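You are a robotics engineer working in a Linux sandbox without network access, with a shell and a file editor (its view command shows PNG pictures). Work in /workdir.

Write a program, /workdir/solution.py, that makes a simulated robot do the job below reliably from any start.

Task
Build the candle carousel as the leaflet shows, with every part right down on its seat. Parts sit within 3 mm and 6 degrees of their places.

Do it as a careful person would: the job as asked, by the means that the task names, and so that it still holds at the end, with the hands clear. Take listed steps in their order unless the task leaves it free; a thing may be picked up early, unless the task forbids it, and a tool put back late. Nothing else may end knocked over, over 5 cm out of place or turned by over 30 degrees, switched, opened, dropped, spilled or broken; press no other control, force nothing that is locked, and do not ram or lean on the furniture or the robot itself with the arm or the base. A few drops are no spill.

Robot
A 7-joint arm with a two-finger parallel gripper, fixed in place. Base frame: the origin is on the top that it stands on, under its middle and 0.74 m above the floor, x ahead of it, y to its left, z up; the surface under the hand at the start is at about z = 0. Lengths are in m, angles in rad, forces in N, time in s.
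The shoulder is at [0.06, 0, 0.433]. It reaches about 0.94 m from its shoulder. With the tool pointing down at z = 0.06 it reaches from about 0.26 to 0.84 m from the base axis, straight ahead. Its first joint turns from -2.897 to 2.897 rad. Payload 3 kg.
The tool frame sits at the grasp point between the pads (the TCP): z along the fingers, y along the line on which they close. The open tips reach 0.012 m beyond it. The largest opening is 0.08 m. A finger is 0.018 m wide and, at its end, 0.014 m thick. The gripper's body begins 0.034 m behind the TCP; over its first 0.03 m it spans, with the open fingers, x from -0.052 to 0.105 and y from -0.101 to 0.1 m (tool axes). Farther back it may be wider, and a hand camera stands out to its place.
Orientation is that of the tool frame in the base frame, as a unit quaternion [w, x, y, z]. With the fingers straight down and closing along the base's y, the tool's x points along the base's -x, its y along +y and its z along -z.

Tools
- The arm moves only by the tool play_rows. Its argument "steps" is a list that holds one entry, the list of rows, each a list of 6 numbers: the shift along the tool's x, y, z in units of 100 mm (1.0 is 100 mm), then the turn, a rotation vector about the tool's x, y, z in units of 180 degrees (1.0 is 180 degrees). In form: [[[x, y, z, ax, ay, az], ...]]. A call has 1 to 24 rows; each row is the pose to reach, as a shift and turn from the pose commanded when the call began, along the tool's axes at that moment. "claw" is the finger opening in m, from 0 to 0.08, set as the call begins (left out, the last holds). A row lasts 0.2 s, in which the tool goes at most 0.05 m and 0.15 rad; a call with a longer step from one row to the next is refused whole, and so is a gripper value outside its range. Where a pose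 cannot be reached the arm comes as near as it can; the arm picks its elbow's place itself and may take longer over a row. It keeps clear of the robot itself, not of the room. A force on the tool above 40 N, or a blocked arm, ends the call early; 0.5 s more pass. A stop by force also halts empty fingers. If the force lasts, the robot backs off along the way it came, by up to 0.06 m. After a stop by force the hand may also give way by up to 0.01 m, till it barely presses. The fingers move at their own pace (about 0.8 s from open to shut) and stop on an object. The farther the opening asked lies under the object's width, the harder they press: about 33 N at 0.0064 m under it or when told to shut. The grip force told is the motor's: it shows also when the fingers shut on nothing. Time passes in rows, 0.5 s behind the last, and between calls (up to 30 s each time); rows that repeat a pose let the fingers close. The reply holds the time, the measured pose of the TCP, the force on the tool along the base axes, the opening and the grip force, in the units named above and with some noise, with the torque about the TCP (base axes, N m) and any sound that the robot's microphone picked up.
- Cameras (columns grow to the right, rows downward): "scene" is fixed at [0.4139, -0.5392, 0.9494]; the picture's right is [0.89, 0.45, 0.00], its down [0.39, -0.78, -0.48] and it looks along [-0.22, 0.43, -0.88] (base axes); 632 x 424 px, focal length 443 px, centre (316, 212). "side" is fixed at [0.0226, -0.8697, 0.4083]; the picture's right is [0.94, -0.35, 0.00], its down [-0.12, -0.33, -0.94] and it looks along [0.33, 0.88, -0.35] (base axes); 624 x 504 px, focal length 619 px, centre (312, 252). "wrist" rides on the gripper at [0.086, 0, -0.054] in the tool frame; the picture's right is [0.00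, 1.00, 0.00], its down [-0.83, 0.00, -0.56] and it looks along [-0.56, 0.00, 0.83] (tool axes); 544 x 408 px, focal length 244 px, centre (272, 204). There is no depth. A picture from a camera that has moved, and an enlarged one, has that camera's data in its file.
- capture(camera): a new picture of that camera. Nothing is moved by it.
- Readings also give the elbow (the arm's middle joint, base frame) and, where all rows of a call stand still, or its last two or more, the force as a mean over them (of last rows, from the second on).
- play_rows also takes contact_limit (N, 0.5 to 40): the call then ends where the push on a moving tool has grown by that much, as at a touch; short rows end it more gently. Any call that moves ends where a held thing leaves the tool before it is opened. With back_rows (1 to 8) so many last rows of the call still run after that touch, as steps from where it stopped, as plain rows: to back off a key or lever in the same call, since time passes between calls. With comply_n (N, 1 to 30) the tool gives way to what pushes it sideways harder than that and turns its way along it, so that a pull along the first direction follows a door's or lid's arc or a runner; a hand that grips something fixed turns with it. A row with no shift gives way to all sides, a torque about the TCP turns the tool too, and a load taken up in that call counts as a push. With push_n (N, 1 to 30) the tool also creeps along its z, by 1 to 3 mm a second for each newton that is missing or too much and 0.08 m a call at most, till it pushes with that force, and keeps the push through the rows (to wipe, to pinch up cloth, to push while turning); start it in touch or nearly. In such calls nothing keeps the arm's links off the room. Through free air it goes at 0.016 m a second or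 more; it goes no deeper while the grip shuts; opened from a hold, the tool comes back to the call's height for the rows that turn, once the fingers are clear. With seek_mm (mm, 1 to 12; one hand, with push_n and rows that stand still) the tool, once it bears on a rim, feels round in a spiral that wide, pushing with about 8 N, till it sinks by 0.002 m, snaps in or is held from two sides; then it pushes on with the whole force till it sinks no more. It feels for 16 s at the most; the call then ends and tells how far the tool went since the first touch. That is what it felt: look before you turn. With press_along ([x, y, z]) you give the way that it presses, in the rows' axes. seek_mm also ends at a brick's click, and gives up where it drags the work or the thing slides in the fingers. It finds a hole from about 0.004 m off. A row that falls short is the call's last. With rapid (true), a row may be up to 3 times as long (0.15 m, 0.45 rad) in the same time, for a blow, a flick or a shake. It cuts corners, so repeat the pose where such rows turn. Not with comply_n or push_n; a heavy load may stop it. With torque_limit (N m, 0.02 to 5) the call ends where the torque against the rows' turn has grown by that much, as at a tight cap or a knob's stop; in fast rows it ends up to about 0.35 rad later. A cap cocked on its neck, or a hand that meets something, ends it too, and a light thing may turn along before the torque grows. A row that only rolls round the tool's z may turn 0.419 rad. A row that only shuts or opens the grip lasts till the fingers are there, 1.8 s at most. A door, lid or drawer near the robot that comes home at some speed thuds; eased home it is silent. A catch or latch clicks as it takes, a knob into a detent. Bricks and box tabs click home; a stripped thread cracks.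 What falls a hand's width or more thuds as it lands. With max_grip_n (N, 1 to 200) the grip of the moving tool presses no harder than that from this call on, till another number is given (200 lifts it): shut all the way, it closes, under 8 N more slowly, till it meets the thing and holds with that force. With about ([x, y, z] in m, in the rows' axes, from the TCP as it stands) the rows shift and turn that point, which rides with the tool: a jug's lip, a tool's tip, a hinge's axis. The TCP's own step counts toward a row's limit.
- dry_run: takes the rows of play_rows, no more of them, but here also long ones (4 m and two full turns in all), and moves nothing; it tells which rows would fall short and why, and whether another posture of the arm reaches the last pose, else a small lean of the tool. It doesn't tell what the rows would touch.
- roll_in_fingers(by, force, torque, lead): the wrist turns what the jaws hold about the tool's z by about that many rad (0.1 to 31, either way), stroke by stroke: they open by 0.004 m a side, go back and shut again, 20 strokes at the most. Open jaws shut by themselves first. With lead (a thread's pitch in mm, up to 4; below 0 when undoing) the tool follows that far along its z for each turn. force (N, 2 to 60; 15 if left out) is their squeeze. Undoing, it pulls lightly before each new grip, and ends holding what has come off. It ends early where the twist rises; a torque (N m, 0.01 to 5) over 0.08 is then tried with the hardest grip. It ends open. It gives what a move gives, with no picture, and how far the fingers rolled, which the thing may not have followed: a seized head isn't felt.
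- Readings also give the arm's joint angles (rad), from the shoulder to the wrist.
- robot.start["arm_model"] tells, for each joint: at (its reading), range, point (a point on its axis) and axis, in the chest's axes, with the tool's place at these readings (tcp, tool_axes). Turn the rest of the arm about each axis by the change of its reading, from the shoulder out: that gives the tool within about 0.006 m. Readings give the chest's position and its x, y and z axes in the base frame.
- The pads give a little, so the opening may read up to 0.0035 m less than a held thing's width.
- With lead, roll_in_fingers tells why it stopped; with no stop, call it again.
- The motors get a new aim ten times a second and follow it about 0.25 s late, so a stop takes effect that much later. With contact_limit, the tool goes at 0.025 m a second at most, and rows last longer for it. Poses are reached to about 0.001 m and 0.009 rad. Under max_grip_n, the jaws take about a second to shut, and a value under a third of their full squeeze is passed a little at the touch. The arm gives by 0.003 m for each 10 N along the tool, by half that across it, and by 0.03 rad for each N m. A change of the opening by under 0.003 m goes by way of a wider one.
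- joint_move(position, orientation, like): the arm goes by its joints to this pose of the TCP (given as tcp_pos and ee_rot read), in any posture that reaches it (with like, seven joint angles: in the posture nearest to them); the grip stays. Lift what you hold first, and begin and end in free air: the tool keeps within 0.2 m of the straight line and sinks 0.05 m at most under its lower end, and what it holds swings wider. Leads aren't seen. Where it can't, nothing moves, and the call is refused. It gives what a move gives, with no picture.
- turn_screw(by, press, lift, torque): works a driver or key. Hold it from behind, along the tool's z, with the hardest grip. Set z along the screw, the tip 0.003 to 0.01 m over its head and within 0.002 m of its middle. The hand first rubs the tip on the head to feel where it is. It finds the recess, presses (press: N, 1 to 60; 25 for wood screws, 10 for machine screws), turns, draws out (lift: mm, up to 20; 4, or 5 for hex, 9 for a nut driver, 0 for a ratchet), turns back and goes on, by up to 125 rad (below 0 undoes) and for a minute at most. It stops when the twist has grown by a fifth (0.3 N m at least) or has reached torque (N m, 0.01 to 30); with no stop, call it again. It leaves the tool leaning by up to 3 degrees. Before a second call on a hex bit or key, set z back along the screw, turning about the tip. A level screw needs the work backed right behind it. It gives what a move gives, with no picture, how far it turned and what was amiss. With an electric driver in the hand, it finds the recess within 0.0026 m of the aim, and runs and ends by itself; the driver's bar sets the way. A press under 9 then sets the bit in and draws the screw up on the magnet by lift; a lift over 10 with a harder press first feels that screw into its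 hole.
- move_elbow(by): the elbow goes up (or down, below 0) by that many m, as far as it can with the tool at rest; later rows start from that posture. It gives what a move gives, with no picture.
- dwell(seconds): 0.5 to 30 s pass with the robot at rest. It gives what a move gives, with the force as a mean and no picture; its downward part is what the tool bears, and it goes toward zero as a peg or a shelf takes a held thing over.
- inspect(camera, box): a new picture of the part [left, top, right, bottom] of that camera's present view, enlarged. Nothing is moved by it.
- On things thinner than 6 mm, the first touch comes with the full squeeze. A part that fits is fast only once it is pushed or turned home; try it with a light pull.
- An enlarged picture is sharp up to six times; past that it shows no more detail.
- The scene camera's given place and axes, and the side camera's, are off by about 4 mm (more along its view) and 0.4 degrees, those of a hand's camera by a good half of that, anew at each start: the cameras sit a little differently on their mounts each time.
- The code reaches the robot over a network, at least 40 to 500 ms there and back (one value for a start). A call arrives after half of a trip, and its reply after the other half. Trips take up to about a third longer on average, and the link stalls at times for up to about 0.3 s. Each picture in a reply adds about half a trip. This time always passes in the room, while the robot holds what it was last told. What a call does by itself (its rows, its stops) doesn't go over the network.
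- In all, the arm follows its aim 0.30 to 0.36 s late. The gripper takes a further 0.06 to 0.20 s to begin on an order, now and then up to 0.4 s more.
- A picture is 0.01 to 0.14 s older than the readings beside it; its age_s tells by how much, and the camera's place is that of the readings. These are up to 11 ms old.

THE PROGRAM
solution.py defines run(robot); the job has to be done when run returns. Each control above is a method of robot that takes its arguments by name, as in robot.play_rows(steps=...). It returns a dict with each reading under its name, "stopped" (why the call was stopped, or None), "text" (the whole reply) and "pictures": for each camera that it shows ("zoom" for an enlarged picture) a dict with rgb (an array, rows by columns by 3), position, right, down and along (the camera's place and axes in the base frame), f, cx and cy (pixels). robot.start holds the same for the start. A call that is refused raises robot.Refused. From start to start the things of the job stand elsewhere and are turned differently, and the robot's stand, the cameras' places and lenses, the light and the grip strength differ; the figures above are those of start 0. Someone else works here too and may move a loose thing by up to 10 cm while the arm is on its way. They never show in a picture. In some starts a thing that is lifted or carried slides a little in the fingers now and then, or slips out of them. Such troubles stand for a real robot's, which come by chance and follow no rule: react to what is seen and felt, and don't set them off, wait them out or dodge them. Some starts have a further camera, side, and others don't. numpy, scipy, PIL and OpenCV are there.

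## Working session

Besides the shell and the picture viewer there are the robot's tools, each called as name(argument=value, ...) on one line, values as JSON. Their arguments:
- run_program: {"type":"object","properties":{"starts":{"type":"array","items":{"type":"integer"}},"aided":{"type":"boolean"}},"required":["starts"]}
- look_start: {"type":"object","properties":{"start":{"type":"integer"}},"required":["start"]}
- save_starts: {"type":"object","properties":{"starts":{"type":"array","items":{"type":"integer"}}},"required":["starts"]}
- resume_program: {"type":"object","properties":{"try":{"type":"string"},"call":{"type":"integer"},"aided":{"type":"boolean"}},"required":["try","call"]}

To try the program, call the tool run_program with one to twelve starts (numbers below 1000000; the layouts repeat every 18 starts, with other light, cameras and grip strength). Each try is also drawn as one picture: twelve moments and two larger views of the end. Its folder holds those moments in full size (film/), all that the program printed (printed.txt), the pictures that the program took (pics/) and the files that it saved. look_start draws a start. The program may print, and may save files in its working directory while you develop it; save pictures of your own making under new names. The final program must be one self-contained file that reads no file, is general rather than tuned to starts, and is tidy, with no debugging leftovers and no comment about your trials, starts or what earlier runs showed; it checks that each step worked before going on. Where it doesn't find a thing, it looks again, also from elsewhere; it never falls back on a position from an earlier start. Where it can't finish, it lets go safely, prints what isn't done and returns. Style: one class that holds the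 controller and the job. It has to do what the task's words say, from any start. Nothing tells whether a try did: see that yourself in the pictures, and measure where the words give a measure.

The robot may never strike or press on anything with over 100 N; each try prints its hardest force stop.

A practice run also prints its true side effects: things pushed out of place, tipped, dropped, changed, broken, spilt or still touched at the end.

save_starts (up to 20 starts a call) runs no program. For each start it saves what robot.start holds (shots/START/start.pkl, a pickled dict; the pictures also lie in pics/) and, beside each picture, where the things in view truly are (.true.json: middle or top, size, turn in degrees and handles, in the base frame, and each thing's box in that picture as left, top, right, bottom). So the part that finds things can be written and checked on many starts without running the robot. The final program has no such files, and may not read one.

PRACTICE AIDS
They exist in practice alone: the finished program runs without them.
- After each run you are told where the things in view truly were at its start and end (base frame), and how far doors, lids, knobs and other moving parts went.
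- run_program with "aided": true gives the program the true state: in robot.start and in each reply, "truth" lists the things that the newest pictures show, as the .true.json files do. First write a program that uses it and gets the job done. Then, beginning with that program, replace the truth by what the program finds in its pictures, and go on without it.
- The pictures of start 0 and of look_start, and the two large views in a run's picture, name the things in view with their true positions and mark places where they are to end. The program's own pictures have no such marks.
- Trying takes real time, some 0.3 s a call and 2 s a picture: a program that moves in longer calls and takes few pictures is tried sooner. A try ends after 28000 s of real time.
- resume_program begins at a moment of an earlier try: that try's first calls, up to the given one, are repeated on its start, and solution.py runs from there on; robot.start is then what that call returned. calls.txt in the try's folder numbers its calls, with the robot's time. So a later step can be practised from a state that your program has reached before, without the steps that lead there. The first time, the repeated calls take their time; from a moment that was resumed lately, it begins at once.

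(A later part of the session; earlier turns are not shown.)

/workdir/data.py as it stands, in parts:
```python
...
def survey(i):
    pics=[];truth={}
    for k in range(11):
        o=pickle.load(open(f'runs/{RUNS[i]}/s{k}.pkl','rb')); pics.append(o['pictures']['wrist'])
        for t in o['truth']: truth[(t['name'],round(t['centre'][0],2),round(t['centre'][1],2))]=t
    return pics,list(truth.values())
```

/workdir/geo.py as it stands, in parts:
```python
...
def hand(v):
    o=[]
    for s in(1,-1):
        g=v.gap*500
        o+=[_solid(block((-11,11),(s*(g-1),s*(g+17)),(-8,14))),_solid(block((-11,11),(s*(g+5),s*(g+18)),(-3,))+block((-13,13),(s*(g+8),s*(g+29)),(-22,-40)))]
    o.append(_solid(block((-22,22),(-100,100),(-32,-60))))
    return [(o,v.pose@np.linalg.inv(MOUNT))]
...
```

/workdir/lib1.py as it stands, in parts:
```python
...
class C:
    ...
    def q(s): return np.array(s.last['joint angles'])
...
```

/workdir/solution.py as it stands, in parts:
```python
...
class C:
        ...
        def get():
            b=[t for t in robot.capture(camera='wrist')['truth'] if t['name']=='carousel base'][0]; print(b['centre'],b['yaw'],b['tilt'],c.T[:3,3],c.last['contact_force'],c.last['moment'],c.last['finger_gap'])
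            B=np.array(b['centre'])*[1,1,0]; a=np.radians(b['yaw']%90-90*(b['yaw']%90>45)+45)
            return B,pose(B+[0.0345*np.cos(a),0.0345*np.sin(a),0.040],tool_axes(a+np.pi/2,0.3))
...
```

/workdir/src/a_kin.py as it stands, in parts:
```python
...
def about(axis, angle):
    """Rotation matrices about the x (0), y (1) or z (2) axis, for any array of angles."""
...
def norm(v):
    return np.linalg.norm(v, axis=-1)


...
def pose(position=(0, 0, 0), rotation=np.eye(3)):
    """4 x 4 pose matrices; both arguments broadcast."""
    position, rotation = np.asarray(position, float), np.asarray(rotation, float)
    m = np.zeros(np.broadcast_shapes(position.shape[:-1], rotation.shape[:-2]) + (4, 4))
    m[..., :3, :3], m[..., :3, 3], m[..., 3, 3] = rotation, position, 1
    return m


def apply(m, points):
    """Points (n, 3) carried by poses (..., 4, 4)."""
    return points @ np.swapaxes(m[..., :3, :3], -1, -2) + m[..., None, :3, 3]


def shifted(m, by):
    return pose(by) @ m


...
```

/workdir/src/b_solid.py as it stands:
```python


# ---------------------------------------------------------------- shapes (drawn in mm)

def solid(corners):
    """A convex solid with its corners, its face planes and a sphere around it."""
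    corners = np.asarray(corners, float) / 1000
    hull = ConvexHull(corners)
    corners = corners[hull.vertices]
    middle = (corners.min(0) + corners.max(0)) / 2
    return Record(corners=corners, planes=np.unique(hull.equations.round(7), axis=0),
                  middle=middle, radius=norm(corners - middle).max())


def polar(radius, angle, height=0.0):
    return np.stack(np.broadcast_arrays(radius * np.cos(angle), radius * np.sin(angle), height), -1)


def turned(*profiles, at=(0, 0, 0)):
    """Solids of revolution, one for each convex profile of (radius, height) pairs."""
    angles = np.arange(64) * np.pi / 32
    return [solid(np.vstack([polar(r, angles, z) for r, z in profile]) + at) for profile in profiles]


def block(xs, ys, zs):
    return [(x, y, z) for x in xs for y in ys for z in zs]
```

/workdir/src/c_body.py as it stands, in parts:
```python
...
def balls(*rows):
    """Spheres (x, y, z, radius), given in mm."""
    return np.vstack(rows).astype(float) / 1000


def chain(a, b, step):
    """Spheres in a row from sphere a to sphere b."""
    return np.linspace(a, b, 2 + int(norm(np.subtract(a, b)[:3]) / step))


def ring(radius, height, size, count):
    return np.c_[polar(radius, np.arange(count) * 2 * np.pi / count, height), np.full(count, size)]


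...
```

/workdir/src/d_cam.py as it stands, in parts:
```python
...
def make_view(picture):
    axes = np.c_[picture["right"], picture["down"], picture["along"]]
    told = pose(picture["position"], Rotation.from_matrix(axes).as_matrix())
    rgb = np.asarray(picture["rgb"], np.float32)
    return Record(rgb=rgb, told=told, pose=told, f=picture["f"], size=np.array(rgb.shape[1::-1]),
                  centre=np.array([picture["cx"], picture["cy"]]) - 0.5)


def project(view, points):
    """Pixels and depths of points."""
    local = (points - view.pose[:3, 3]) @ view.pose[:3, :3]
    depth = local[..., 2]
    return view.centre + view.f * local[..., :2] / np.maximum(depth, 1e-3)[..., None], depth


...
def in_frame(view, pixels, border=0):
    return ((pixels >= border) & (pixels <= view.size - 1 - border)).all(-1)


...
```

View /workdir/v/a.png

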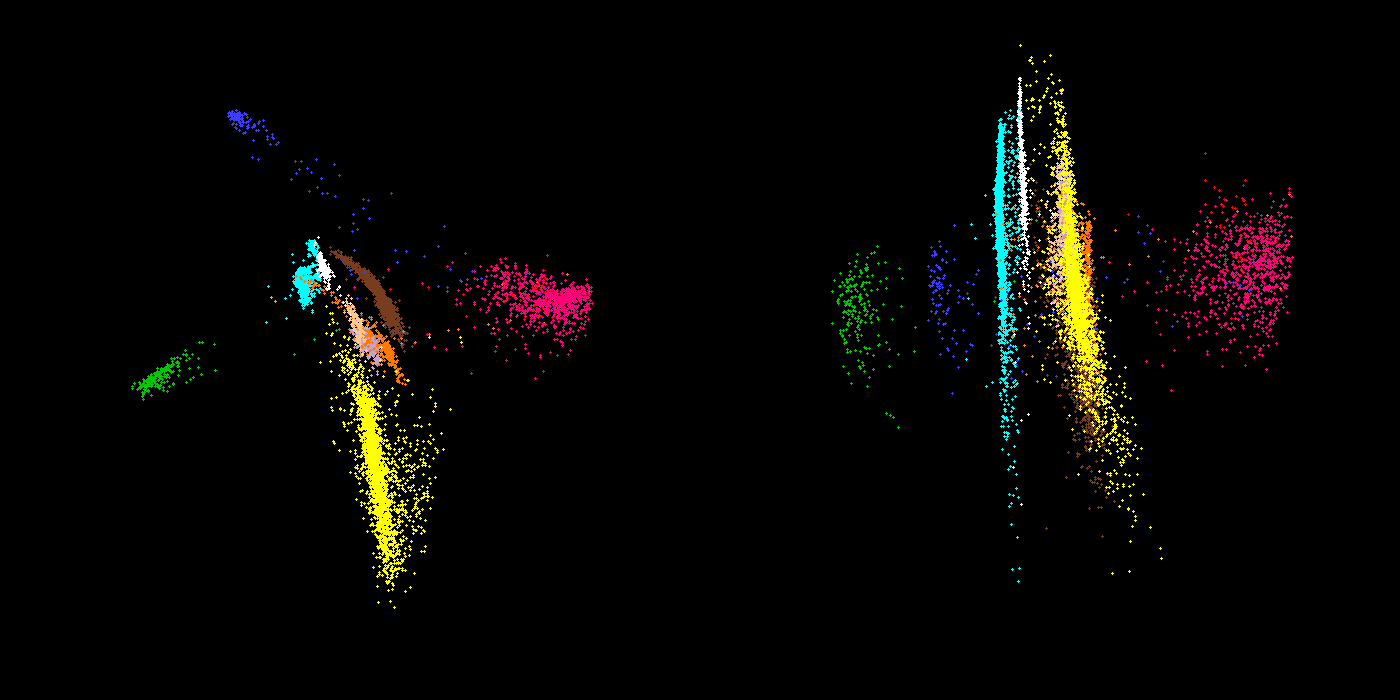

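```bash
cd /workdir && cat > src/e_kinds.py <<'E'


# ---------------------------------------------------------------- the kit (drawn in mm)

QUARTERS = np.arange(4) * np.pi / 2
WOODEN_PEGS = polar(68, QUARTERS + np.pi / 4, 24)
BRASS_PINS = polar(93, QUARTERS, 24)
FIGURE_PEGS = polar(33, QUARTERS[::2], 19)
RACK_PEGS = np.array(block((-75, -25, 25, 75), (26,), (12,)))
RACK_SOCKETS = RACK_PEGS * [1, -1, 1]


def body(colour, solids, weight=1.0):
    """Solids of one colour; the weight is their share in recognising the thing."""
    return Record(colour=COLOURS.index(colour), solids=solids, weight=weight)


def pegs(colour, places, radius, height, chamfer, weight):
    profile = [(radius, 0), (radius, height - chamfer), (radius - chamfer, height)]
    return body(colour, [s for at in places for s in turned(profile, at=at)], weight)


def probes(bodies, count):
    """Points that should show a body's colour, and points beside it that should not."""
    random, rows = np.random.default_rng(0), []
    everything = [s for b in bodies for s in b.solids]
    for b in (b for b in bodies if b.weight):
        corners = np.vstack([s.corners for s in b.solids])
        points = random.uniform(corners.min(0), corners.max(0), (400 * count, 3))
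        inner = np.vstack([points[outside_by(points, b.solids) < 0][:count], [s.middle for s in b.solids]])
        beside = np.repeat(inner, 30, 0)
        beside = random.permutation(beside + polar(0.02, random.uniform(0, 2 * np.pi, len(beside))))
        beside = beside[outside_by(beside, everything) > 0.006][:count]
        for group, share in ((inner, 1.0), (beside, -0.8)):
            rows.append(np.c_[group, np.tile([b.colour, share * b.weight / len(group)], (len(group), 1))])
    rows = np.vstack(rows)
    return Record(points=rows[:, :3], colours=rows[:, 3].astype(int),
                  weights=rows[:, 4] / sum(b.weight for b in bodies))


def kind(name, bodies, spheres, mark, period=0.0, count=16):
    """A kind of thing. The mark is a point inside its first body; the period is that of its symmetry."""
    solids = [s for b in bodies for s in b.solids]
    hull = solid(np.vstack([s.corners for s in solids]) * 1000)
    return Record(name=name, bodies=bodies, solids=solids, hull=hull, balls=balls(*spheres),
                  mark=np.array(mark) / 1000, period=period, probes=probes(bodies, count))


def axis_balls(*pairs):
    return [(0, 0, z, r) for r, z in pairs]


def fan_blades():
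    blade = np.vstack([block((x,), (-w, w), (-0.8, 0.8)) for x, w in ((15, 4), (87.7, 20.8), (97.7, 10))])
    blade = blade @ about(0, 0.408).T + [0, 0, 19.3]
    return [solid(blade @ about(2, k * np.pi / 5).T) for k in range(10)]


BASE = kind("base", [
    body("walnut", turned([(111, 0), (113, 2.5), (113, 15), (109, 24)]), 4),
    pegs("beech", WOODEN_PEGS, 3.9, 14, 1.4, 0.5), pegs("brass", BRASS_PINS, 2.9, 10, 1, 0.2),
    body("brass", turned([(13.8, 24), (13.8, 26)]), 0.5), pegs("brass", [(0, 0, 26)], 3, 13, 1, 0)],
    [*[ring(r, 12, 12, n) for r, n in ((101, 48), (83, 30), (62, 20), (40, 12), (18, 6))],
     np.c_[WOODEN_PEGS + [0, 0, 9], [5] * 4], np.c_[BRASS_PINS + [0, 0, 6], [4] * 4], (0, 0, 35, 4)],
    (0, 0, -16), np.pi / 2, 30)
TURNTABLE = kind("turntable", [
    body("white", turned([(50, 12), (50, 19)], [(20, 0), (20, 12)]), 3),
    body("beech", turned([(7, 19), (7, 94)])), pegs("beech", FIGURE_PEGS, 2.9, 10, 1, 0.4),
    body("grey", turned([(2.5, 94), (2.5, 174), (1.5, 175)]), 0)],
    [*[ring(r, 13, 6, n) for r, n in ((44, 36), (32, 20), (19, 10))], np.c_[FIGURE_PEGS + [0, 0, 6], [4, 4]],
     ring(14, 6, 6, 8), chain((0, 0, 24, 7.5), (0, 0, 89, 7.5), 8), chain((0, 0, 97, 3), (0, 0, 173, 3), 5)],
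    (0, 20, 15), np.pi, 24)
GNOME = kind("gnome", [
    body("blue", turned([(12, 0), (13.5, 11.5), (13.5, 21.5), (6.5, 35)]), 2),
    body("red", turned([(9.3, 46.5), (1, 64)])),
    body("beech", turned([(6.5, 35), (8.6, 39), (9, 42), (8, 46.5)]), 0)],
    axis_balls((13.5, 11), (13.5, 20), (9, 32), (9.5, 42), (8, 50), (5, 57), (2.5, 62)), (0, 0, 10))
TREE = kind("fir tree", [
    body("green", turned([(12, 0), (12, 13)], [(14.5, 13), (7.6, 28.2)], [(12, 28.2), (5.1, 43.2)],
                         [(8.5, 43.2), (0.3, 62)]))],
    axis_balls((13, 10), (14.5, 14), (11, 22), (12, 29), (8.5, 37), (8.5, 44), (5, 52), (3, 59)), (0, 0, 18))
PILLAR = kind("pillar", [
    body("beech", turned([(11, 0), (11, 16.5), (7.6, 21.7)], [(7.6, 21.7), (8, 26.5), (8, 115)],
                         [(8, 26.5), (9.3, 32.8), (8, 37)], [(8, 95), (9.3, 100.3), (8, 106.5)],
                         [(3.9, 115), (3.9, 127.5), (2.4, 129)]))],
    [(0, 0, 9, 12), chain((0, 0, 22, 9), (0, 0, 109, 9), 8), *axis_balls((4.5, 119), (4.5, 125))], (0, 0, 60))
CROSS = kind("top cross", [
    body("walnut", [solid(block((-81, 81), (-11, 11), (0, 11))), solid(block((-11, 11), (-81, 81), (0, 11)))])],
    [chain((-76, y, 5.5, 6.5), (76, y, 5.5, 6.5), 9)[:, order]
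     for y in (-5.5, 5.5) for order in ([0, 1, 2, 3], [1, 0, 2, 3])], (0, 0, 6), np.pi / 2, 40)
CUP = kind("candle cup", [
    body("brass", turned([(12, 0), (12, 2), (7, 11)], [(7, 11), (16, 15.3), (16, 16.1)], [(10, 16), (10, 30)]))],
    [ring(8, 4, 4, 8), ring(13, 15, 3, 14), (0, 0, 21, 11)], (0, 0, 15))
CANDLE = kind("candle", [body("red", turned([(7, 0), (7, 66), (1.9, 72)]))],
              [chain((0, 0, 6, 7.3), (0, 0, 64, 7.3), 7), (0, 0, 76, 3)], (0, 0, 36))
FAN = kind("fan wheel", [
    body("red", turned([(16, 0), (16, 30), (12, 33)], [(12, 33), (12, 50.4), (9, 53), (0.3, 54)])),
    body("beech", fan_blades(), 2)],
    [(0, 0, 15, 17), (0, 0, 42, 13.5), *[ring(r, 19, 11, n) for r, n in ((88, 40), (70, 28), (50, 18), (30, 10))]],
    (0, 0, 35), np.pi / 5, 40)
RACK = kind("rack", [
    body("oak", [solid(block((-100, 100), (-47.5, 47.5), (0, 12)))]),
    pegs("oak", RACK_SOCKETS, 12, 10, 0.5, 0), pegs("beech", RACK_PEGS, 3.9, 10, 1, 0)],
    [*[chain((-92, y, 3, 9), (92, y, 3, 9), 14) for y in np.linspace(-39, 39, 6)],
     np.c_[RACK_SOCKETS, [13] * 4], np.c_[RACK_PEGS + [0, 0, 8], [5] * 4]], (0, 0, 10), 2 * np.pi, 30)
FULL_RACK = kind("rack", [RACK.bodies[0]] + [
    body(colour, [solid(s.corners * 1000 + at) for at in places for s in part.solids])
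    for colour, part, places in (("beech", PILLAR, RACK_PEGS), ("red", CANDLE, RACK_SOCKETS))],
    [RACK.balls * 1000], (0, 0, 10), 2 * np.pi, 24)
LEAFLET = kind("leaflet", [
    body("white", [solid(block((0, 4), (-203, 203), (0,)) + block((150, 154), (-203, 203), (265,)))])],
    [*[chain((x, -194, z, 12), (x, 194, z, 12), 19) for x, z in np.linspace((12, 0), (156, 254), 17)],
     *[chain((x, -165, z, 35), (x, 165, z, 35), 45) for x, z in ((70, 20), (120, 20), (170, 20), (130, 90),
                                                                 (150, 160))]],
    (2, 0, 3), 2 * np.pi, 60)
E
cat >> src/b_solid.py <<'E'


def outside_by(points, solids):
    """Roughly how far points lie outside the solids (below zero: inside)."""
    return np.min([(points @ s.planes[:, :3].T + s.planes[:, 3]).max(1) for s in solids], axis=0)
E
cat >> src/d_cam.py <<'E'


# Logarithms of red and of blue over green, less those of the table top.
PALETTE = dict(
    table=[(0, 0), (-0.1, -0.1), (0.02, -0.12), (-0.03, 0.1)],
    white=[(0.1, 0.07), (0.11, 0.12), (0.12, 0.01)],
    grey=[(0.07, 0.22), (0.02, 0.35)],
    walnut=[(0.21, 0.08), (0.3, 0.01), (0.38, -0.09), (0.43, -0.19), (0.52, -0.15), (0.52, -0.28)],
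    beech=[(0.21, -0.12), (0.26, -0.2), (0.3, -0.26), (0.33, -0.35)],
    oak=[(0.39, -0.3), (0.43, -0.41), (0.48, -0.5)],
    brass=[(0.17, -0.35), (0.26, -0.5), (0.33, -0.65), (0.38, -1.0), (0.55, -0.8)],
    red=[(0.75, -0.03), (1.1, -0.15)],
    green=[(-0.35, -0.22), (-0.65, -0.45)],
    blue=[(-0.15, 0.45), (-0.3, 0.7)])
COLOURS = list(PALETTE)
HIDDEN = len(COLOURS)


def colour_table():
    steps = np.arange(-150, 151) / 100
    grid = np.stack(np.meshgrid(steps, steps, indexing="ij"), -1)
    return np.argmin([norm(grid[:, :, None] - PALETTE[c]).min(-1) for c in COLOURS], axis=0).astype(np.uint8)


COLOUR_TABLE = colour_table()


def tints(view):
    logs = np.log(cv2.GaussianBlur(view.rgb, (0, 0), 0.8 if view.f < 400 else 1.3) + 8)
    return logs[..., ::2] - logs[..., 1:2]


def table_tint(views):
    """The commonest greenish tint in the views."""
    values = np.vstack([tints(v)[::4, ::4].reshape(-1, 2) for v in views])
    counts, red, blue = np.histogram2d(*values.T, (50, 100), ((-0.28, -0.03), (-0.5, 0)))
    i, j = np.unravel_index(cv2.GaussianBlur(counts, (0, 0), 2).argmax(), counts.shape)
    return np.median(values[norm(values - [red[i], blue[j]]) < 0.05], axis=0)


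def name_colours(view, tint):
    """Gives each pixel the number of its colour, and blanks out the robot's own hand."""
    index = np.clip((tints(view) - tint) * 100 + 150.5, 0, 300).astype(int)
    view.colours = COLOUR_TABLE[index[..., 0], index[..., 1]]
    for corners in finger_corners(view.gap):
        pixels = project(view, apply(view.tool, corners))[0]
        cv2.fillConvexPoly(view.colours, cv2.convexHull(pixels.round().astype(np.int32)), HIDDEN)


def finger_corners(gap):
    """Convex pieces that cover what the hand's camera sees of the hand."""
    half = gap * 500
    pad = block((-10.5, 10.5), (half - 0.7, half + 17), (-8.5, 13.5))
    shank = block((-11, 11), (half + 3, half + 18), (-3,)) + block((-13, 13), (half + 8, half + 29), (-22, -40))
    pieces = [np.array(p) * [1, side, 1] for p in (pad, shank) for side in (1, -1)]
    return [p / 1000 for p in pieces + [np.array(block((-22, 22), (-100, 100), (-32, -60)))]]


def colours_at(view, pixels):
    """The colour numbers at pixels; outside the picture nothing is known."""
    index = np.clip(pixels + 0.5, 0, view.size - 1).astype(int)
    return np.where(in_frame(view, pixels), view.colours[index[..., 1], index[..., 0]], HIDDEN)


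def share_showing(views, points, colours):
    """For each point, the share of the views that show the colour there, and how many show anything."""
    hits, seen = np.zeros((2,) + points.shape[:-1])
    for view in views:
        found = colours_at(view, project(view, points)[0])
        hits += found == colours
        seen += found != HIDDEN
    return hits / np.maximum(seen, 1), seen
E
cat > dev.py <<'E'
from vw import *; from data import *
import glob,time
for f in sorted(glob.glob('src/[a-y]_*.py')): exec(compile(open(f).read(),f,'exec'))
np.set_printoptions(precision=4,suppress=True,linewidth=200)
if 'MOUNT' not in globals(): MOUNT=pose([0.0857,0,-0.0554],Rotation.from_matrix(np.array([[0,1,0],[-.8269,0,-.5623],[-.5623,0,.8269]]).T).as_matrix())
def sviews(i):
    pics,tr=survey(i); vs=[make_view(p) for p in pics]; t=table_tint(vs)
    for v in vs: v.gap=0.08; v.tool=v.told@np.linalg.inv(MOUNT); name_colours(v,t)
    return vs,tr
PAL=np.array([(120,160,120),(255,255,255),(110,110,120),(90,40,20),(240,200,140),(220,110,0),(255,255,0),(255,0,0),(0,120,0),(0,0,255),(0,0,0)],np.uint8)
E
cat > t.py <<'E'
import time;t0=time.time()
from dev import *
print(time.time()-t0)
ims=[]
for i,ks in ((7,(1,3)),(9,(2,5)),(13,(0,3)),(14,(2,6))):
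    vs,tr=sviews(i)
    for k in ks: ims+=[vs[k].rgb.astype(np.uint8),PAL[vs[k].colours]]
grid(ims,4,'v/a.png',(440,330))
E
python t.py
```

```text
Traceback (most recent call last):
  File "/workdir/t.py", line 2, in <module>
    from dev import *
  File "/workdir/dev.py", line 3, in <module>
    for f in sorted(glob.glob('src/[a-y]_*.py')): exec(compile(open(f).read(),f,'exec'))
                                                  ~~~~^^^^^^^^^^^^^^^^^^^^^^^^^^^^^^^^^^
  File "src/e_kinds.py", line 59, in <module>
    BASE = kind("base", [
  File "src/e_kinds.py", line 46, in kind
    mark=np.array(mark) / 1000, period=period, probes=probes(bodies, count))
                                                      ~~~~~~^^^^^^^^^^^^^^^
  File "src/e_kinds.py", line 35, in probes
    rows.append(np.c_[group, np.tile([b.colour, share * b.weight / len(group)], (len(group), 1))])
                                                ~~~~~~~~~~~~~~~~~^~~~~~~~~~~~
ZeroDivisionError: float division by zero
```

View /workdir/v/a.png

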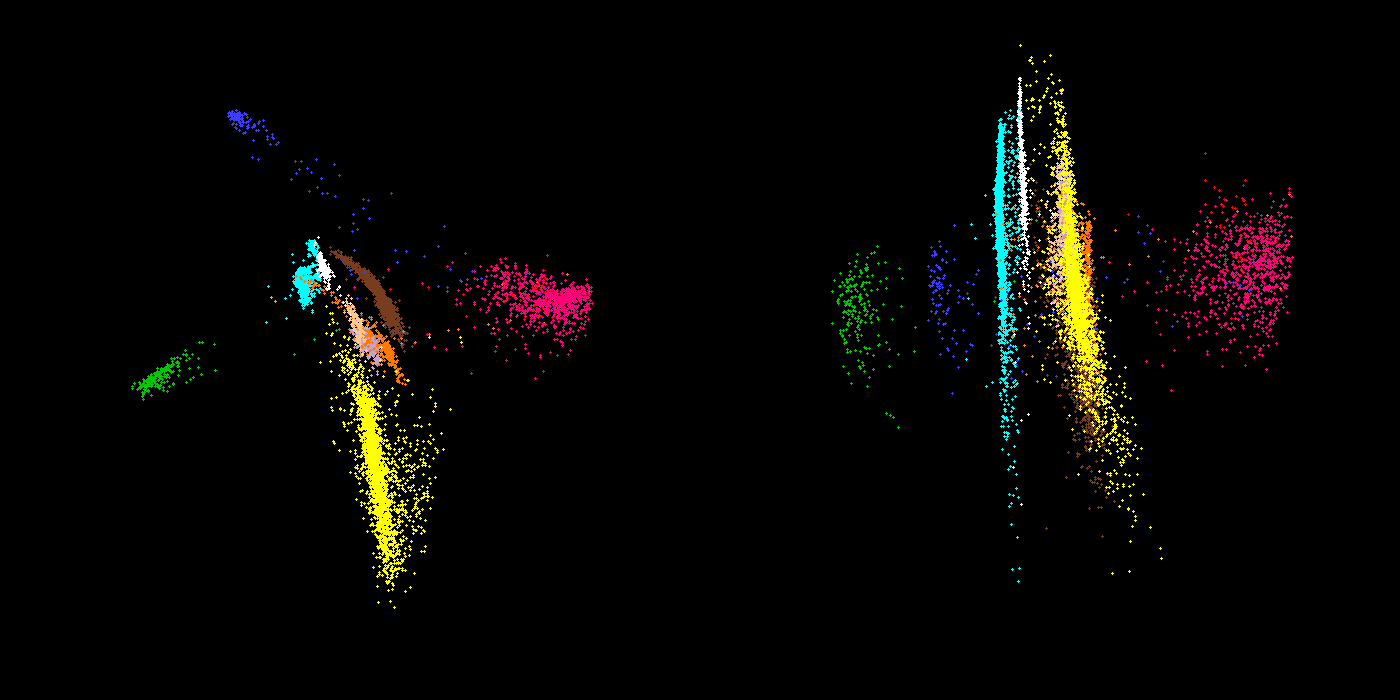

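```bash
cd /workdir && python - <<'E'
s=open('src/e_kinds.py').read()
s=s.replace("    everything = [s for b in bodies for s in b.solids]\n","").replace("outside_by(beside, everything)","outside_by(beside, b.solids)")
s=s.replace("(0, 0, -16), np.pi / 2","(0, 0, 20), np.pi / 2").replace("(0, 20, 15), np.pi","(0, 0, 15), np.pi")
open('src/e_kinds.py','w').write(s)
E
python t.py
```

```text
0.6747317314147949
```

View /workdir/v/a.png

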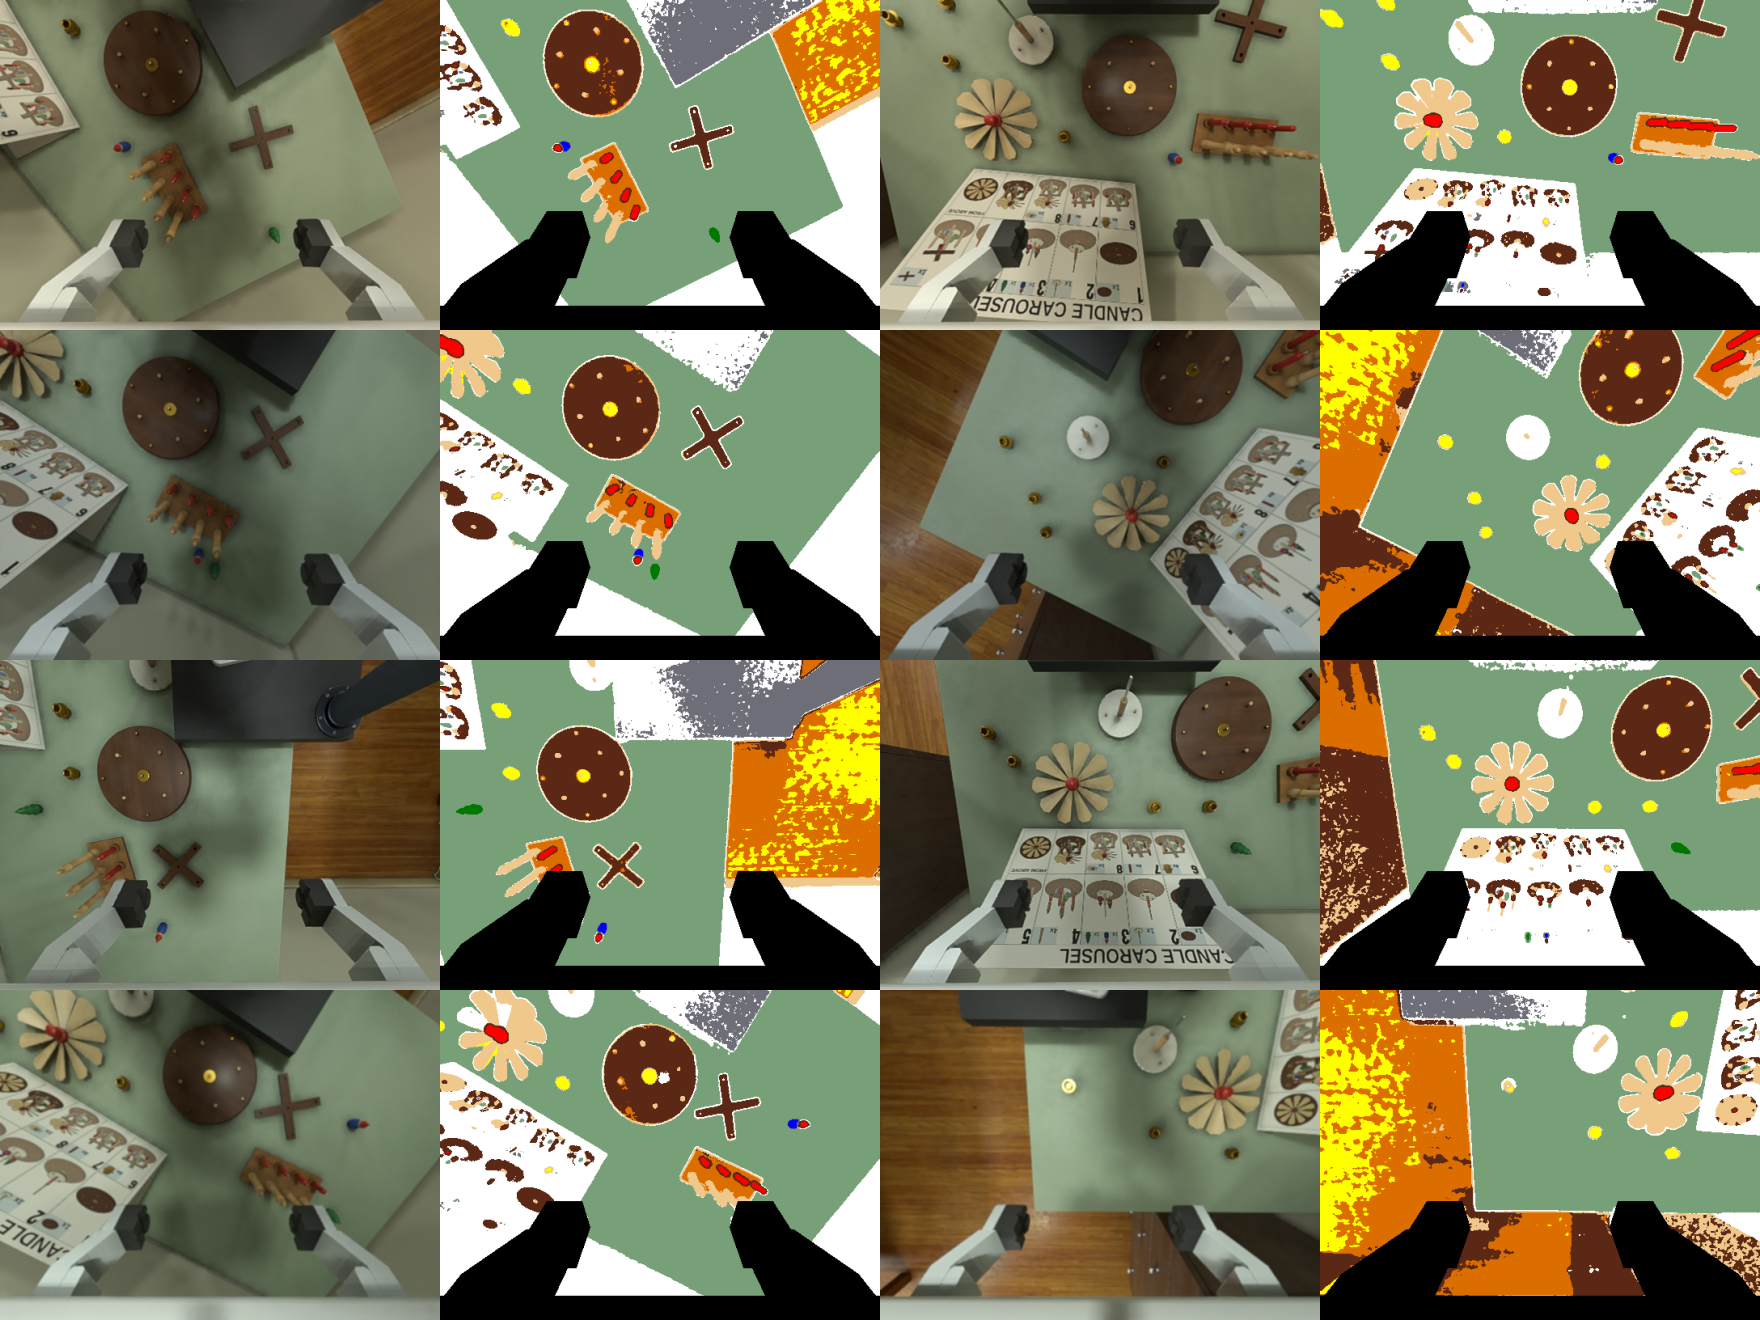

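```bash
cd /workdir && python - <<'E'
s=open('src/d_cam.py').read()
s=s.replace('''COLOURS = list(PALETTE)
HIDDEN = len(COLOURS)
''','''COLOURS = [*PALETTE, "glare", "hidden"]
TABLE, WHITE, GREY, GLARE, HIDDEN = map(COLOURS.index, ("table", "white", "grey", "glare", "hidden"))
MISTAKEN = dict(white=dict(grey=0.3, glare=1), grey=dict(white=1, glare=1), walnut=dict(oak=0.5),
                beech=dict(oak=0.3, brass=0.2, glare=0.5), oak=dict(walnut=0.3, beech=0.3, brass=0.2),
                brass=dict(glare=0.9, beech=0.25, oak=0.2), red=dict(walnut=0.15))
MATCH = np.array([[MISTAKEN.get(a, {}).get(b, a == b) for b in COLOURS] for a in COLOURS], float)
''').replace("for c in COLOURS], axis=0)","for c in PALETTE], axis=0)")
s=s.replace('''    for corners in finger_corners''','''    view.colours[(view.colours == WHITE) & (view.rgb[..., 1] < 60)] = GREY
    view.colours[(view.rgb[..., 0] > 243) & (view.rgb[..., 1] > 235)] = GLARE
    for corners in finger_corners''').replace("hits += found == colours","hits += MATCH[colours, found]")
open('src/d_cam.py','w').write(s)
E
cat > src/f_find.py <<'E'


# ---------------------------------------------------------------- finding things by colour

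def plane_grid(low, high, step, height=0.0):
    x, y = np.meshgrid(np.arange(low[0], high[0], step), np.arange(low[1], high[1], step), indexing="ij")
    return np.stack([x, y, np.full(x.shape, height)], -1)


def table_extent(views):
    """The low and the high corner of the table top."""
    grid = plane_grid((-0.4, -1.2), (1.1, 1.2), 0.005)
    green = cv2.morphologyEx((share_showing(views, grid, TABLE)[0] > 0.6).astype(np.uint8),
                             cv2.MORPH_OPEN, np.ones((9, 9), np.uint8))
    x, y = grid[green.sum(1) > 40, 0, 0], grid[0, green.sum(0) > 30, 1]
    return np.array([[x.min(), y.min()], [x.max(), y.max()]])


def likeness(views, what, places):
    """How well the colours in the views agree with a kind of thing at each of the places."""
    share, seen = share_showing(views, apply(places, what.probes.points), what.probes.colours)
    unseen = 0.3 * (seen == 0)
    return (share * (1 - 0.2 * (seen == 1)) + unseen) @ what.probes.weights


def moved(places, moves):
    """Places shifted on the table and turned about the upright, by rows of (x, y, angle)."""
    return pose(places[..., :3, 3] + moves * [1, 1, 0], about(2, moves[..., 2]) @ places[..., :3, :3])


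def climb(views, what, place, turning, step=0.008):
    """The likeliest place near the given one, and its likeness."""
    moves = np.array(block((0, -1, 1), (0, -1, 1), (0, -1, 1) if turning else (0,))) / [1, 1, what.hull.radius]
    for _ in range(30):
        tries = moved(place, moves * step)
        scores = likeness(views, what, tries)
        place = tries[scores.argmax()]
        step /= 1 if scores.argmax() else 2
        if step < 0.0009:
            break
    return Record(score=scores.max(), pose=place)


def middle_of(what, places):
    return apply(places, what.hull.middle[None])[..., 0, :]


def search(views, what, area, allowed, count=1, rest=np.eye(4)):
    """The likeliest places of a kind of thing that rests in the given way, best first."""
    step = np.clip(what.hull.radius / 10, 0.004, 0.012)
    mark = apply(rest, what.mark[None])[0]
    grid = plane_grid(*area, step, mark[2])
    share = share_showing(views, grid, what.bodies[0].colour)[0]
    if what.period:
        share = cv2.morphologyEx(share, cv2.MORPH_CLOSE, np.ones((5, 5), np.uint8))
    seeds = grid[share > 0.35] * [1, 1, 0]
    seeds = seeds[allowed(seeds)]
    period = what.period if rest[2, 2] > 0.999 else 2 * np.pi
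    yaws = np.arange(0, period + 1e-6, min(0.3, 1.6 * step / what.hull.radius))
    places = (pose(seeds[:, None], about(2, yaws)) @ shifted(rest, -mark * [1, 1, 0])).reshape(-1, 4, 4)
    scores = np.concatenate([[]] + [likeness(views, what, places[i:i + 2000]) for i in range(0, len(places), 2000)])
    found = []
    while len(found) < count + 2 and scores.max(initial=0) > 0.15:
        best = places[scores.argmax()]
        scores[norm(middle_of(what, places) - middle_of(what, best)) < 0.024] = 0
        new = climb(views, what, best, period > 0, step)
        if all(norm(middle_of(what, new.pose) - middle_of(what, f.pose)) > 0.02 for f in found):
            found.append(new)
    return sorted(found, key=lambda f: -f.score)
E
cat > t.py <<'E'
from dev import *
import sys
W={}
for i in range(18):
    t0=time.time(); vs,tr=sviews(i); area=table_extent(vs)
    ped=lambda p:~((p[:,0]<0.13)&(p[:,1]>-0.115)&(p[:,1]<0.2))
    L=search(vs,LEAFLET,area,ped); Lp=L[0].pose
    def ok(p):
        l=apply(np.linalg.inv(Lp),p); return ped(p)&~((l[:,0]>0)&(abs(l[:,1])<0.2))
    s=f'{i} {(area*1000).round().astype(int).ravel()} L{L[0].score:.2f}/{L[1].score:.2f} {(Lp[:2,3]*1000).round()} {np.degrees(np.arctan2(Lp[1,0],Lp[0,0])):.0f} t{time.time()-t0:.1f}'
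    W[i]=dict(area=area,things=[('leaflet',Lp)])
    for K,n in((BASE,1),(FULL_RACK,1),(TURNTABLE,1),(FAN,1),(CROSS,1),(GNOME,1),(TREE,1),(CUP,4)):
        F=search(vs,K,area,ok,n); s+=f' {K.name.split()[-1][:3]} {F[n-1].score:.2f}/{F[n].score if len(F)>n else 0:.2f}'
        T=[t['centre'][:2] for t in tr if K.name in t['name']]
        if T: s+=' e%.0f'%(1000*max(norm(np.array(T)-f.pose[:2,3]).min() for f in F[:n]))
        W[i]['things']+=[(K.name,f.pose) for f in F[:n]]
    print(s.replace('0.','.'),f't{time.time()-t0:.1f}')
pickle.dump(W,open('worlds.pkl','wb'))
E
python t.py
```

```text
0 [-115 -570  720  710] L.36/.33 [ 474. -288.] -6 t6.7 bas .87/.65 e2 rac .68/.47 tur .78/.39 e2 whe .72/.23 cro .83/.46 gno .61/.00 e2 tre .83/.00 e3 cup .94/.81 e4 t12.2
1 [-115 -660  715  605] L.39/.32 [ 488. -198.] -4 t7.0 bas .89/.68 e4 rac .70/.51 tur .79/.45 e2 whe .73/.24 cro .86/.54 gno .60/.00 e2 tre .89/.00 e4 cup .91/.83 e6 t12.7
2 [-120 -570  720  710] L.36/.35 [498. -8.] -1 t7.1 bas .88/.65 e3 rac .66/.48 tur .76/.41 e4 whe .72/.22 cro .82/.52 gno .68/.00 e3 tre .85/.00 e4 cup .88/.83 e8 t13.4
3 [-115 -565  715  705] L.41/.38 [ 482. -269.] -6 t7.3 bas .84/.51 e1 rac .69/.51 tur .78/.39 e2 whe .72/.24 cro .83/.43 gno .59/.00 e4 tre .93/.00 e2 cup .93/.78 e2 t13.2
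4 [-115 -515  720  760] L.39/.35 [ 477. -188.] -3 t7.1 bas .85/.64 e3 rac .68/.49 tur .79/.41 e2 whe .73/.22 cro .90/.45 gno .75/.00 e6 tre .89/.00 e2 cup .93/.75 e6 t14.1
5 [-115 -610  715  655] L.36/.35 [ 471. -382.] -1 t7.1 bas .89/.70 e1 rac .71/.50 tur .80/.46 e4 whe .74/.23 cro .82/.55 e3 gno .74/.00 e4 tre .90/.00 e1 cup .86/.86 e165 t13.5Traceback (most recent call last):
  File "/workdir/t.py", line 13, in <module>
    F=search(vs,K,area,ok,n); s+=f' {K.name.split()[-1][:3]} {F[n-1].score:.2f}/{F[n].score if len(F)>n else 0:.2f}'
                                                              ~^^^^^
IndexError: list index out of range
```

```bash
cd /workdir && python - <<'E'
s=open('src/e_kinds.py').read()
s=s[:s.index('LEAFLET = kind')]+'''LEAFLET = kind("leaflet", [
    body("white", [solid(block((0, 4), (-203, 203), (0,)) + block((150, 154), (-203, 203), (265,)))])],
    [*[chain((x, -194, z, 12), (x, 194, z, 12), 19) for x, z in np.linspace((12, 0), (156, 254), 17)],
     *[chain((x, -165, z, 35), (x, 165, z, 35), 45)
       for x, z in ((70, 20), (120, 20), (170, 20), (130, 90), (150, 160))]], (5, 0, 9), 2 * np.pi)


def leaflet_border(inset):
    """Points along the foot and the lower sides of the leaflet, this far inside its edge."""
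    foot = [(inset, y) for y in np.linspace(-180, 180, 5)]
    sides = [(up, side * (203 - inset)) for up in (15, 50) for side in (-1, 1)]
    return np.array([(0.49 * up, y, 0.87 * up) for up, y in foot + sides]) / 1000


LEAFLET.probes = np.vstack([probe_rows(leaflet_border(side * inset), WHITE, side * 0.25)
                            for inset in (2, 5, 9, 14) for side in (1, -1)])
'''
s=s.replace('''def probes(bodies''','''def probe_rows(points, colour, weight):
    return np.c_[points, np.tile([colour, weight / len(points)], (len(points), 1))]


def probes(bodies''')
a=s.index("        for group, share in"); b=s.index("def kind(")
s=s[:a]+'''        weight = b.weight / sum(other.weight for other in bodies)
        rows += [probe_rows(inner, b.colour, weight), probe_rows(beside, b.colour, -0.8 * weight)]
    return np.vstack(rows)


'''+s[b:]
open('src/e_kinds.py','w').write(s)
s=open('src/f_find.py').read()
a=s.index("def likeness"); b=s.index("def moved")
s=s[:a]+'''def likeness(views, probes, places):
    """How well the colours in the views agree with the probes at each of the places."""
    share, seen = share_showing(views, apply(places, probes[:, :3]), probes[:, 3].astype(int))
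    return np.where(seen > 0, share, 0.3) @ probes[:, 4]


'''+s[b:]
s=s.replace("likeness(views, what, tries)","likeness(views, what.probes, tries)")
s=s.replace("    scores = np.concatenate([[]] + [likeness(views, what, places[i:i + 2000]) for i in range(0, len(places), 2000)])\n",
'''    if len(places) > 800:
        places = places[np.argsort(-likeness(views, what.probes[::len(what.probes) // 18], places))[:800]]
    scores = likeness(views, what.probes, places)
''')
open('src/f_find.py','w').write(s)
s=open('t.py').read()
s=s.replace("return ped(p)&~((l[:,0]>0)&(abs(l[:,1])<0.2))","return ped(p)&~((l[:,0]>0)&(abs(l[:,1])<0.2))&np.all([norm(p-q[:3,3])>{'base':.11,'fan wheel':.09}.get(n,0) for n,q in W[i]['things']],0)")
s=s.replace("F=search(vs,K,area,ok,n);","F=search(vs,K,area,ok,n)+[Record(score=0,pose=np.eye(4))]*2;")
open('t.py','w').write(s)
E
python t.py
```

```text
0 [-115 -570  720  710] L.61/.46 [ 494. -156.] -5 t1.6 bas .87/.65 e2 rac .68/.47 tur .78/.41 e2 whe .72/.23 cro .83/.46 gno .61/.00 e2 tre .83/.00 e3 cup .94/.00 e4 t3.0
1 [-115 -660  715  605] L.61/.52 [ 483. -259.] -6 t1.7 bas .89/.68 e4 rac .70/.51 tur .79/.37 e2 whe .73/.24 cro .86/.55 gno .60/.00 e2 tre .89/.00 e4 cup .91/.00 e6 t3.5
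2 [-120 -570  720  710] L.57/.46 [ 492. -124.] -4 t1.6 bas .88/.65 e3 rac .66/.48 tur .76/.34 e4 whe .72/.22 cro .82/.52 gno .68/.00 e3 tre .85/.00 e4 cup .88/.28 e8 t3.6
3 [-115 -565  715  705] L.66/.50 [ 492. -178.] -4 t1.6 bas .84/.61 e1 rac .69/.51 tur .78/.41 e2 whe .72/.24 cro .83/.41 gno .59/.00 e4 tre .93/.00 e2 cup .93/.30 e2 t3.9
4 [-115 -515  720  760] L.67/.53 [ 485. -103.] -2 t1.6 bas .85/.64 e3 rac .68/.49 tur .79/.40 e2 whe .73/.22 cro .90/.44 gno .75/.00 e6 tre .89/.00 e2 cup .93/.34 e6 t4.1
5 [-115 -610  715  655] L.62/.51 [ 477. -308.] -2 t1.7 bas .89/.70 e1 rac .71/.50 tur .80/.40 e4 whe .74/.23 cro .82/.55 e3 gno .74/.00 e4 tre .90/.00 e1 cup .86/.46 e4 t3.4
6 [-120 -565  720  705] L.59/.49 [ 489. -175.] -4 t1.6 bas .83/.64 e3 rac .71/.50 tur .74/.40 e4 whe .74/.23 cro .82/.40 gno .80/.00 e4 tre .86/.00 e1 cup .90/.23 e4 t3.6
7 [-115 -565  715  705] L.55/.51 [ 492. -101.] -6 t1.6 bas .86/.65 e1 rac .69/.49 tur .76/.40 e4 whe .72/.24 cro .88/.40 gno .61/.00 e4 tre .83/.00 e1 cup .88/.24 e6 t3.3
8 [-115 -470  720  810] L.67/.51 [483. -54.] -1 t1.5 bas .85/.64 e2 rac .70/.49 tur .74/.48 e5 whe .69/.23 cro .90/.54 gno .71/.00 e1 tre .84/.00 e1 cup .93/.22 e5 t3.1
9 [-120 -670  720  615] L.57/.42 [ 484. -239.] -5 t1.8 bas .86/.64 e1 rac .68/.47 tur .78/.36 e6 whe .70/.21 cro .88/.41 gno .58/.00 e2 tre .82/.00 e3 cup .86/.00 e3 t3.6
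10 [-115 -465  720  810] L.60/.49 [477. -93.] -1 t1.7 bas .86/.64 e2 rac .70/.50 tur .82/.47 e1 whe .72/.24 cro .91/.41 gno .83/.00 e1 tre .88/.00 e2 cup .89/.00 e3 t4.1
11 [-120 -565  715  710] L.54/.33 [ 471. -114.] -0 t1.5 bas .83/.63 e4 rac .67/.47 tur .77/.40 e1 whe .72/.23 cro .87/.40 gno .82/.00 e4 tre .84/.00 e4 cup .85/.23 e3 t3.0
12 [-115 -570  720  710] L.55/.49 [ 471. -15.] 1 t1.4 bas .87/.64 e3 rac .69/.48 tur .76/.42 e5 whe .74/.23 cro .84/.41 gno .75/.00 e4 tre .77/.00 e5 cup .84/.27 e6 t3.9
13 [-115 -365  710  900] L.49/.46 [56. 901.] -89 t1.5 bas .83/.64 e2 rac .65/.46 tur .74/.42 e4 whe .70/.24 cro .88/.46 gno .76/.00 e11 tre .00/.00 e638 cup .00/.00 e358 t3.7
14 [-110 -560  715  700] L.67/.48 [ 467. -125.] -2 t1.6 bas .86/.63 e1 rac .66/.48 tur .76/.39 e2 whe .68/.23 cro .78/.53 gno .61/.00 e4 tre .73/.00 e4 cup .86/.28 e5 t3.3
15 [-115 -565  720  710] L.68/.53 [ 483. -169.] -1 t1.5 bas .85/.63 e5 rac .70/.49 tur .72/.39 e3 whe .72/.23 cro .85/.53 gno .68/.00 e2 tre .84/.00 e3 cup .84/.23 e5 t3.2
16 [-125 -465  720  810] L.63/.54 [ 79. 814.] 91 t1.7 bas .74/.62 e8 rac .62/.46 tur .75/.46 e3 whe .64/.20 cro .79/.37 gno .79/.00 e4 tre .78/.00 e6 cup .88/.36 e4 t5.0
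17 [-115 -260  715 1005] L.67/.64 [ 622. 1005.] -90 t1.7 bas .85/.66 e3 rac .64/.50 tur .72/.41 e1 whe .73/.26 cro .94/.41 gno .78/.00 e7 tre .83/.00 e5 cup .27/.24 e547 t3.1
```

```bash
cd /workdir && python - <<'E'
s=open('src/e_kinds.py').read()
s=s[:s.index('def leaflet_border')]+'''def leaflet_border(inset):
    """Points along the foot and the lower sides of the leaflet, this far inside its edge."""
    foot = [(inset / 2, y) for y in np.linspace(-170, 170, 4)]
    sides = [(up, side * (203 - inset)) for up in (12, 26, 40) for side in (-1, 1)]
    return np.array([(0.49 * up, y, max(0.87 * up, 0)) for up, y in foot + sides]) / 1000


LEAFLET.probes = np.vstack([probe_rows(leaflet_border(side * inset), TABLE, -side / 6)
                            for inset in (3, 8, 16, 30, 55, 90) for side in (1, -1)])
'''
open('src/e_kinds.py','w').write(s)
s=open('src/f_find.py').read()
s=s.replace("what.probes[::len(what.probes) // 18]","what.probes[::3]")
open('src/f_find.py','w').write(s)
E
python t.py
```

```text
0 [-115 -570  720  710] L.78/.51 [ 494. -157.] -4 t3.4 bas .87/.65 e2 rac .68/.47 tur .78/.39 e2 whe .72/.23 cro .83/.46 gno .61/.00 e2 tre .83/.00 e3 cup .94/.00 e4 t5.9
1 [-115 -660  715  605] L.81/.50 [ 486. -225.] -6 t3.5 bas .89/.68 e4 rac .70/.51 tur .79/.38 e2 whe .73/.24 cro .86/.55 gno .60/.00 e2 tre .89/.00 e4 cup .91/.00 e6 t6.5
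2 [-120 -570  720  710] L.78/.60 [ 493. -103.] -4 t3.4 bas .88/.65 e3 rac .66/.48 tur .76/.36 e4 whe .72/.22 cro .82/.52 gno .68/.00 e3 tre .85/.00 e4 cup .88/.28 e8 t6.4
3 [-115 -565  715  705] L.80/.55 [ 492. -178.] -4 t3.3 bas .84/.51 e1 rac .69/.51 tur .78/.39 e2 whe .72/.24 cro .83/.41 gno .59/.00 e4 tre .93/.00 e2 cup .93/.30 e2 t6.2
4 [-115 -515  720  760] L.82/.61 [ 486. -102.] -2 t3.3 bas .85/.64 e3 rac .68/.49 tur .79/.39 e2 whe .73/.22 cro .90/.44 gno .75/.00 e6 tre .89/.00 e2 cup .93/.34 e6 t7.2
5 [-115 -610  715  655] L.82/.61 [ 477. -274.] -3 t3.5 bas .89/.70 e1 rac .71/.50 tur .80/.46 e4 whe .74/.23 cro .82/.55 e3 gno .74/.00 e4 tre .90/.00 e1 cup .86/.46 e4 t6.5
6 [-120 -565  720  705] L.80/.53 [ 492. -139.] -4 t3.4 bas .83/.64 e3 rac .71/.50 tur .74/.38 e4 whe .74/.23 cro .82/.40 gno .80/.00 e4 tre .86/.00 e1 cup .90/.23 e4 t6.9
7 [-115 -565  715  705] L.79/.58 [ 489. -11.] -6 t3.3 bas .86/.65 e1 rac .69/.49 tur .76/.37 e4 whe .72/.24 cro .88/.40 gno .61/.00 e4 tre .83/.00 e1 cup .88/.24 e6 t6.0
8 [-115 -470  720  810] L.80/.56 [483. -53.] -1 t3.0 bas .85/.64 e2 rac .70/.49 tur .74/.43 e5 whe .69/.23 cro .90/.54 gno .71/.00 e1 tre .84/.00 e1 cup .93/.22 e5 t5.6
9 [-120 -670  720  615] L.75/.68 [ 484. -236.] -5 t3.6 bas .86/.64 e1 rac .68/.47 tur .78/.36 e6 whe .70/.21 cro .88/.41 gno .58/.00 e2 tre .82/.00 e3 cup .86/.00 e3 t6.4
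10 [-115 -465  720  810] L.78/.58 [477. -72.] -1 t3.4 bas .86/.64 e2 rac .70/.50 tur .82/.47 e1 whe .72/.24 cro .91/.41 gno .83/.00 e1 tre .88/.00 e2 cup .89/.00 e3 t6.7
11 [-120 -565  715  710] L.74/.45 [ 471. -109.] -0 t3.3 bas .83/.63 e4 rac .67/.47 tur .77/.47 e1 whe .72/.23 cro .87/.40 gno .82/.00 e4 tre .84/.00 e4 cup .85/.23 e3 t5.5
12 [-115 -570  720  710] L.77/.52 [ 471. -153.] 1 t3.1 bas .87/.64 e3 rac .69/.48 tur .76/.42 e5 whe .74/.23 cro .84/.41 gno .75/.00 e4 tre .77/.00 e5 cup .84/.27 e6 t6.2
13 [-115 -365  710  900] L.79/.57 [474.  14.] -0 t3.2 bas .83/.64 e2 rac .65/.46 tur .74/.48 e4 whe .70/.24 cro .88/.46 gno .76/.00 e11 tre .85/.00 e6 cup .94/.00 e4 t6.4
14 [-110 -560  715  700] L.83/.44 [ 466. -134.] -2 t3.5 bas .86/.63 e1 rac .66/.48 tur .76/.39 e2 whe .68/.23 cro .78/.53 gno .61/.00 e4 tre .73/.00 e4 cup .86/.28 e5 t6.3
15 [-115 -565  720  710] L.81/.77 [ 483. -167.] -2 t3.5 bas .85/.63 e5 rac .70/.49 tur .72/.40 e3 whe .72/.23 cro .85/.53 gno .68/.00 e2 tre .84/.00 e3 cup .84/.23 e5 t6.1
16 [-125 -465  720  810] L.70/.47 [47. -21.] 2 t3.4 bas .74/.62 e8 rac .62/.46 tur .75/.51 e3 whe .64/.20 cro .79/.37 gno .79/.00 e4 tre .78/.00 e6 cup .88/.36 e4 t6.2
17 [-115 -260  715 1005] L.79/.60 [462. 121.] -0 t3.5 bas .85/.66 e3 rac .64/.50 tur .72/.43 e1 whe .73/.26 cro .94/.41 gno .78/.00 e7 tre .83/.00 e5 cup .87/.27 e9 t6.0
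```

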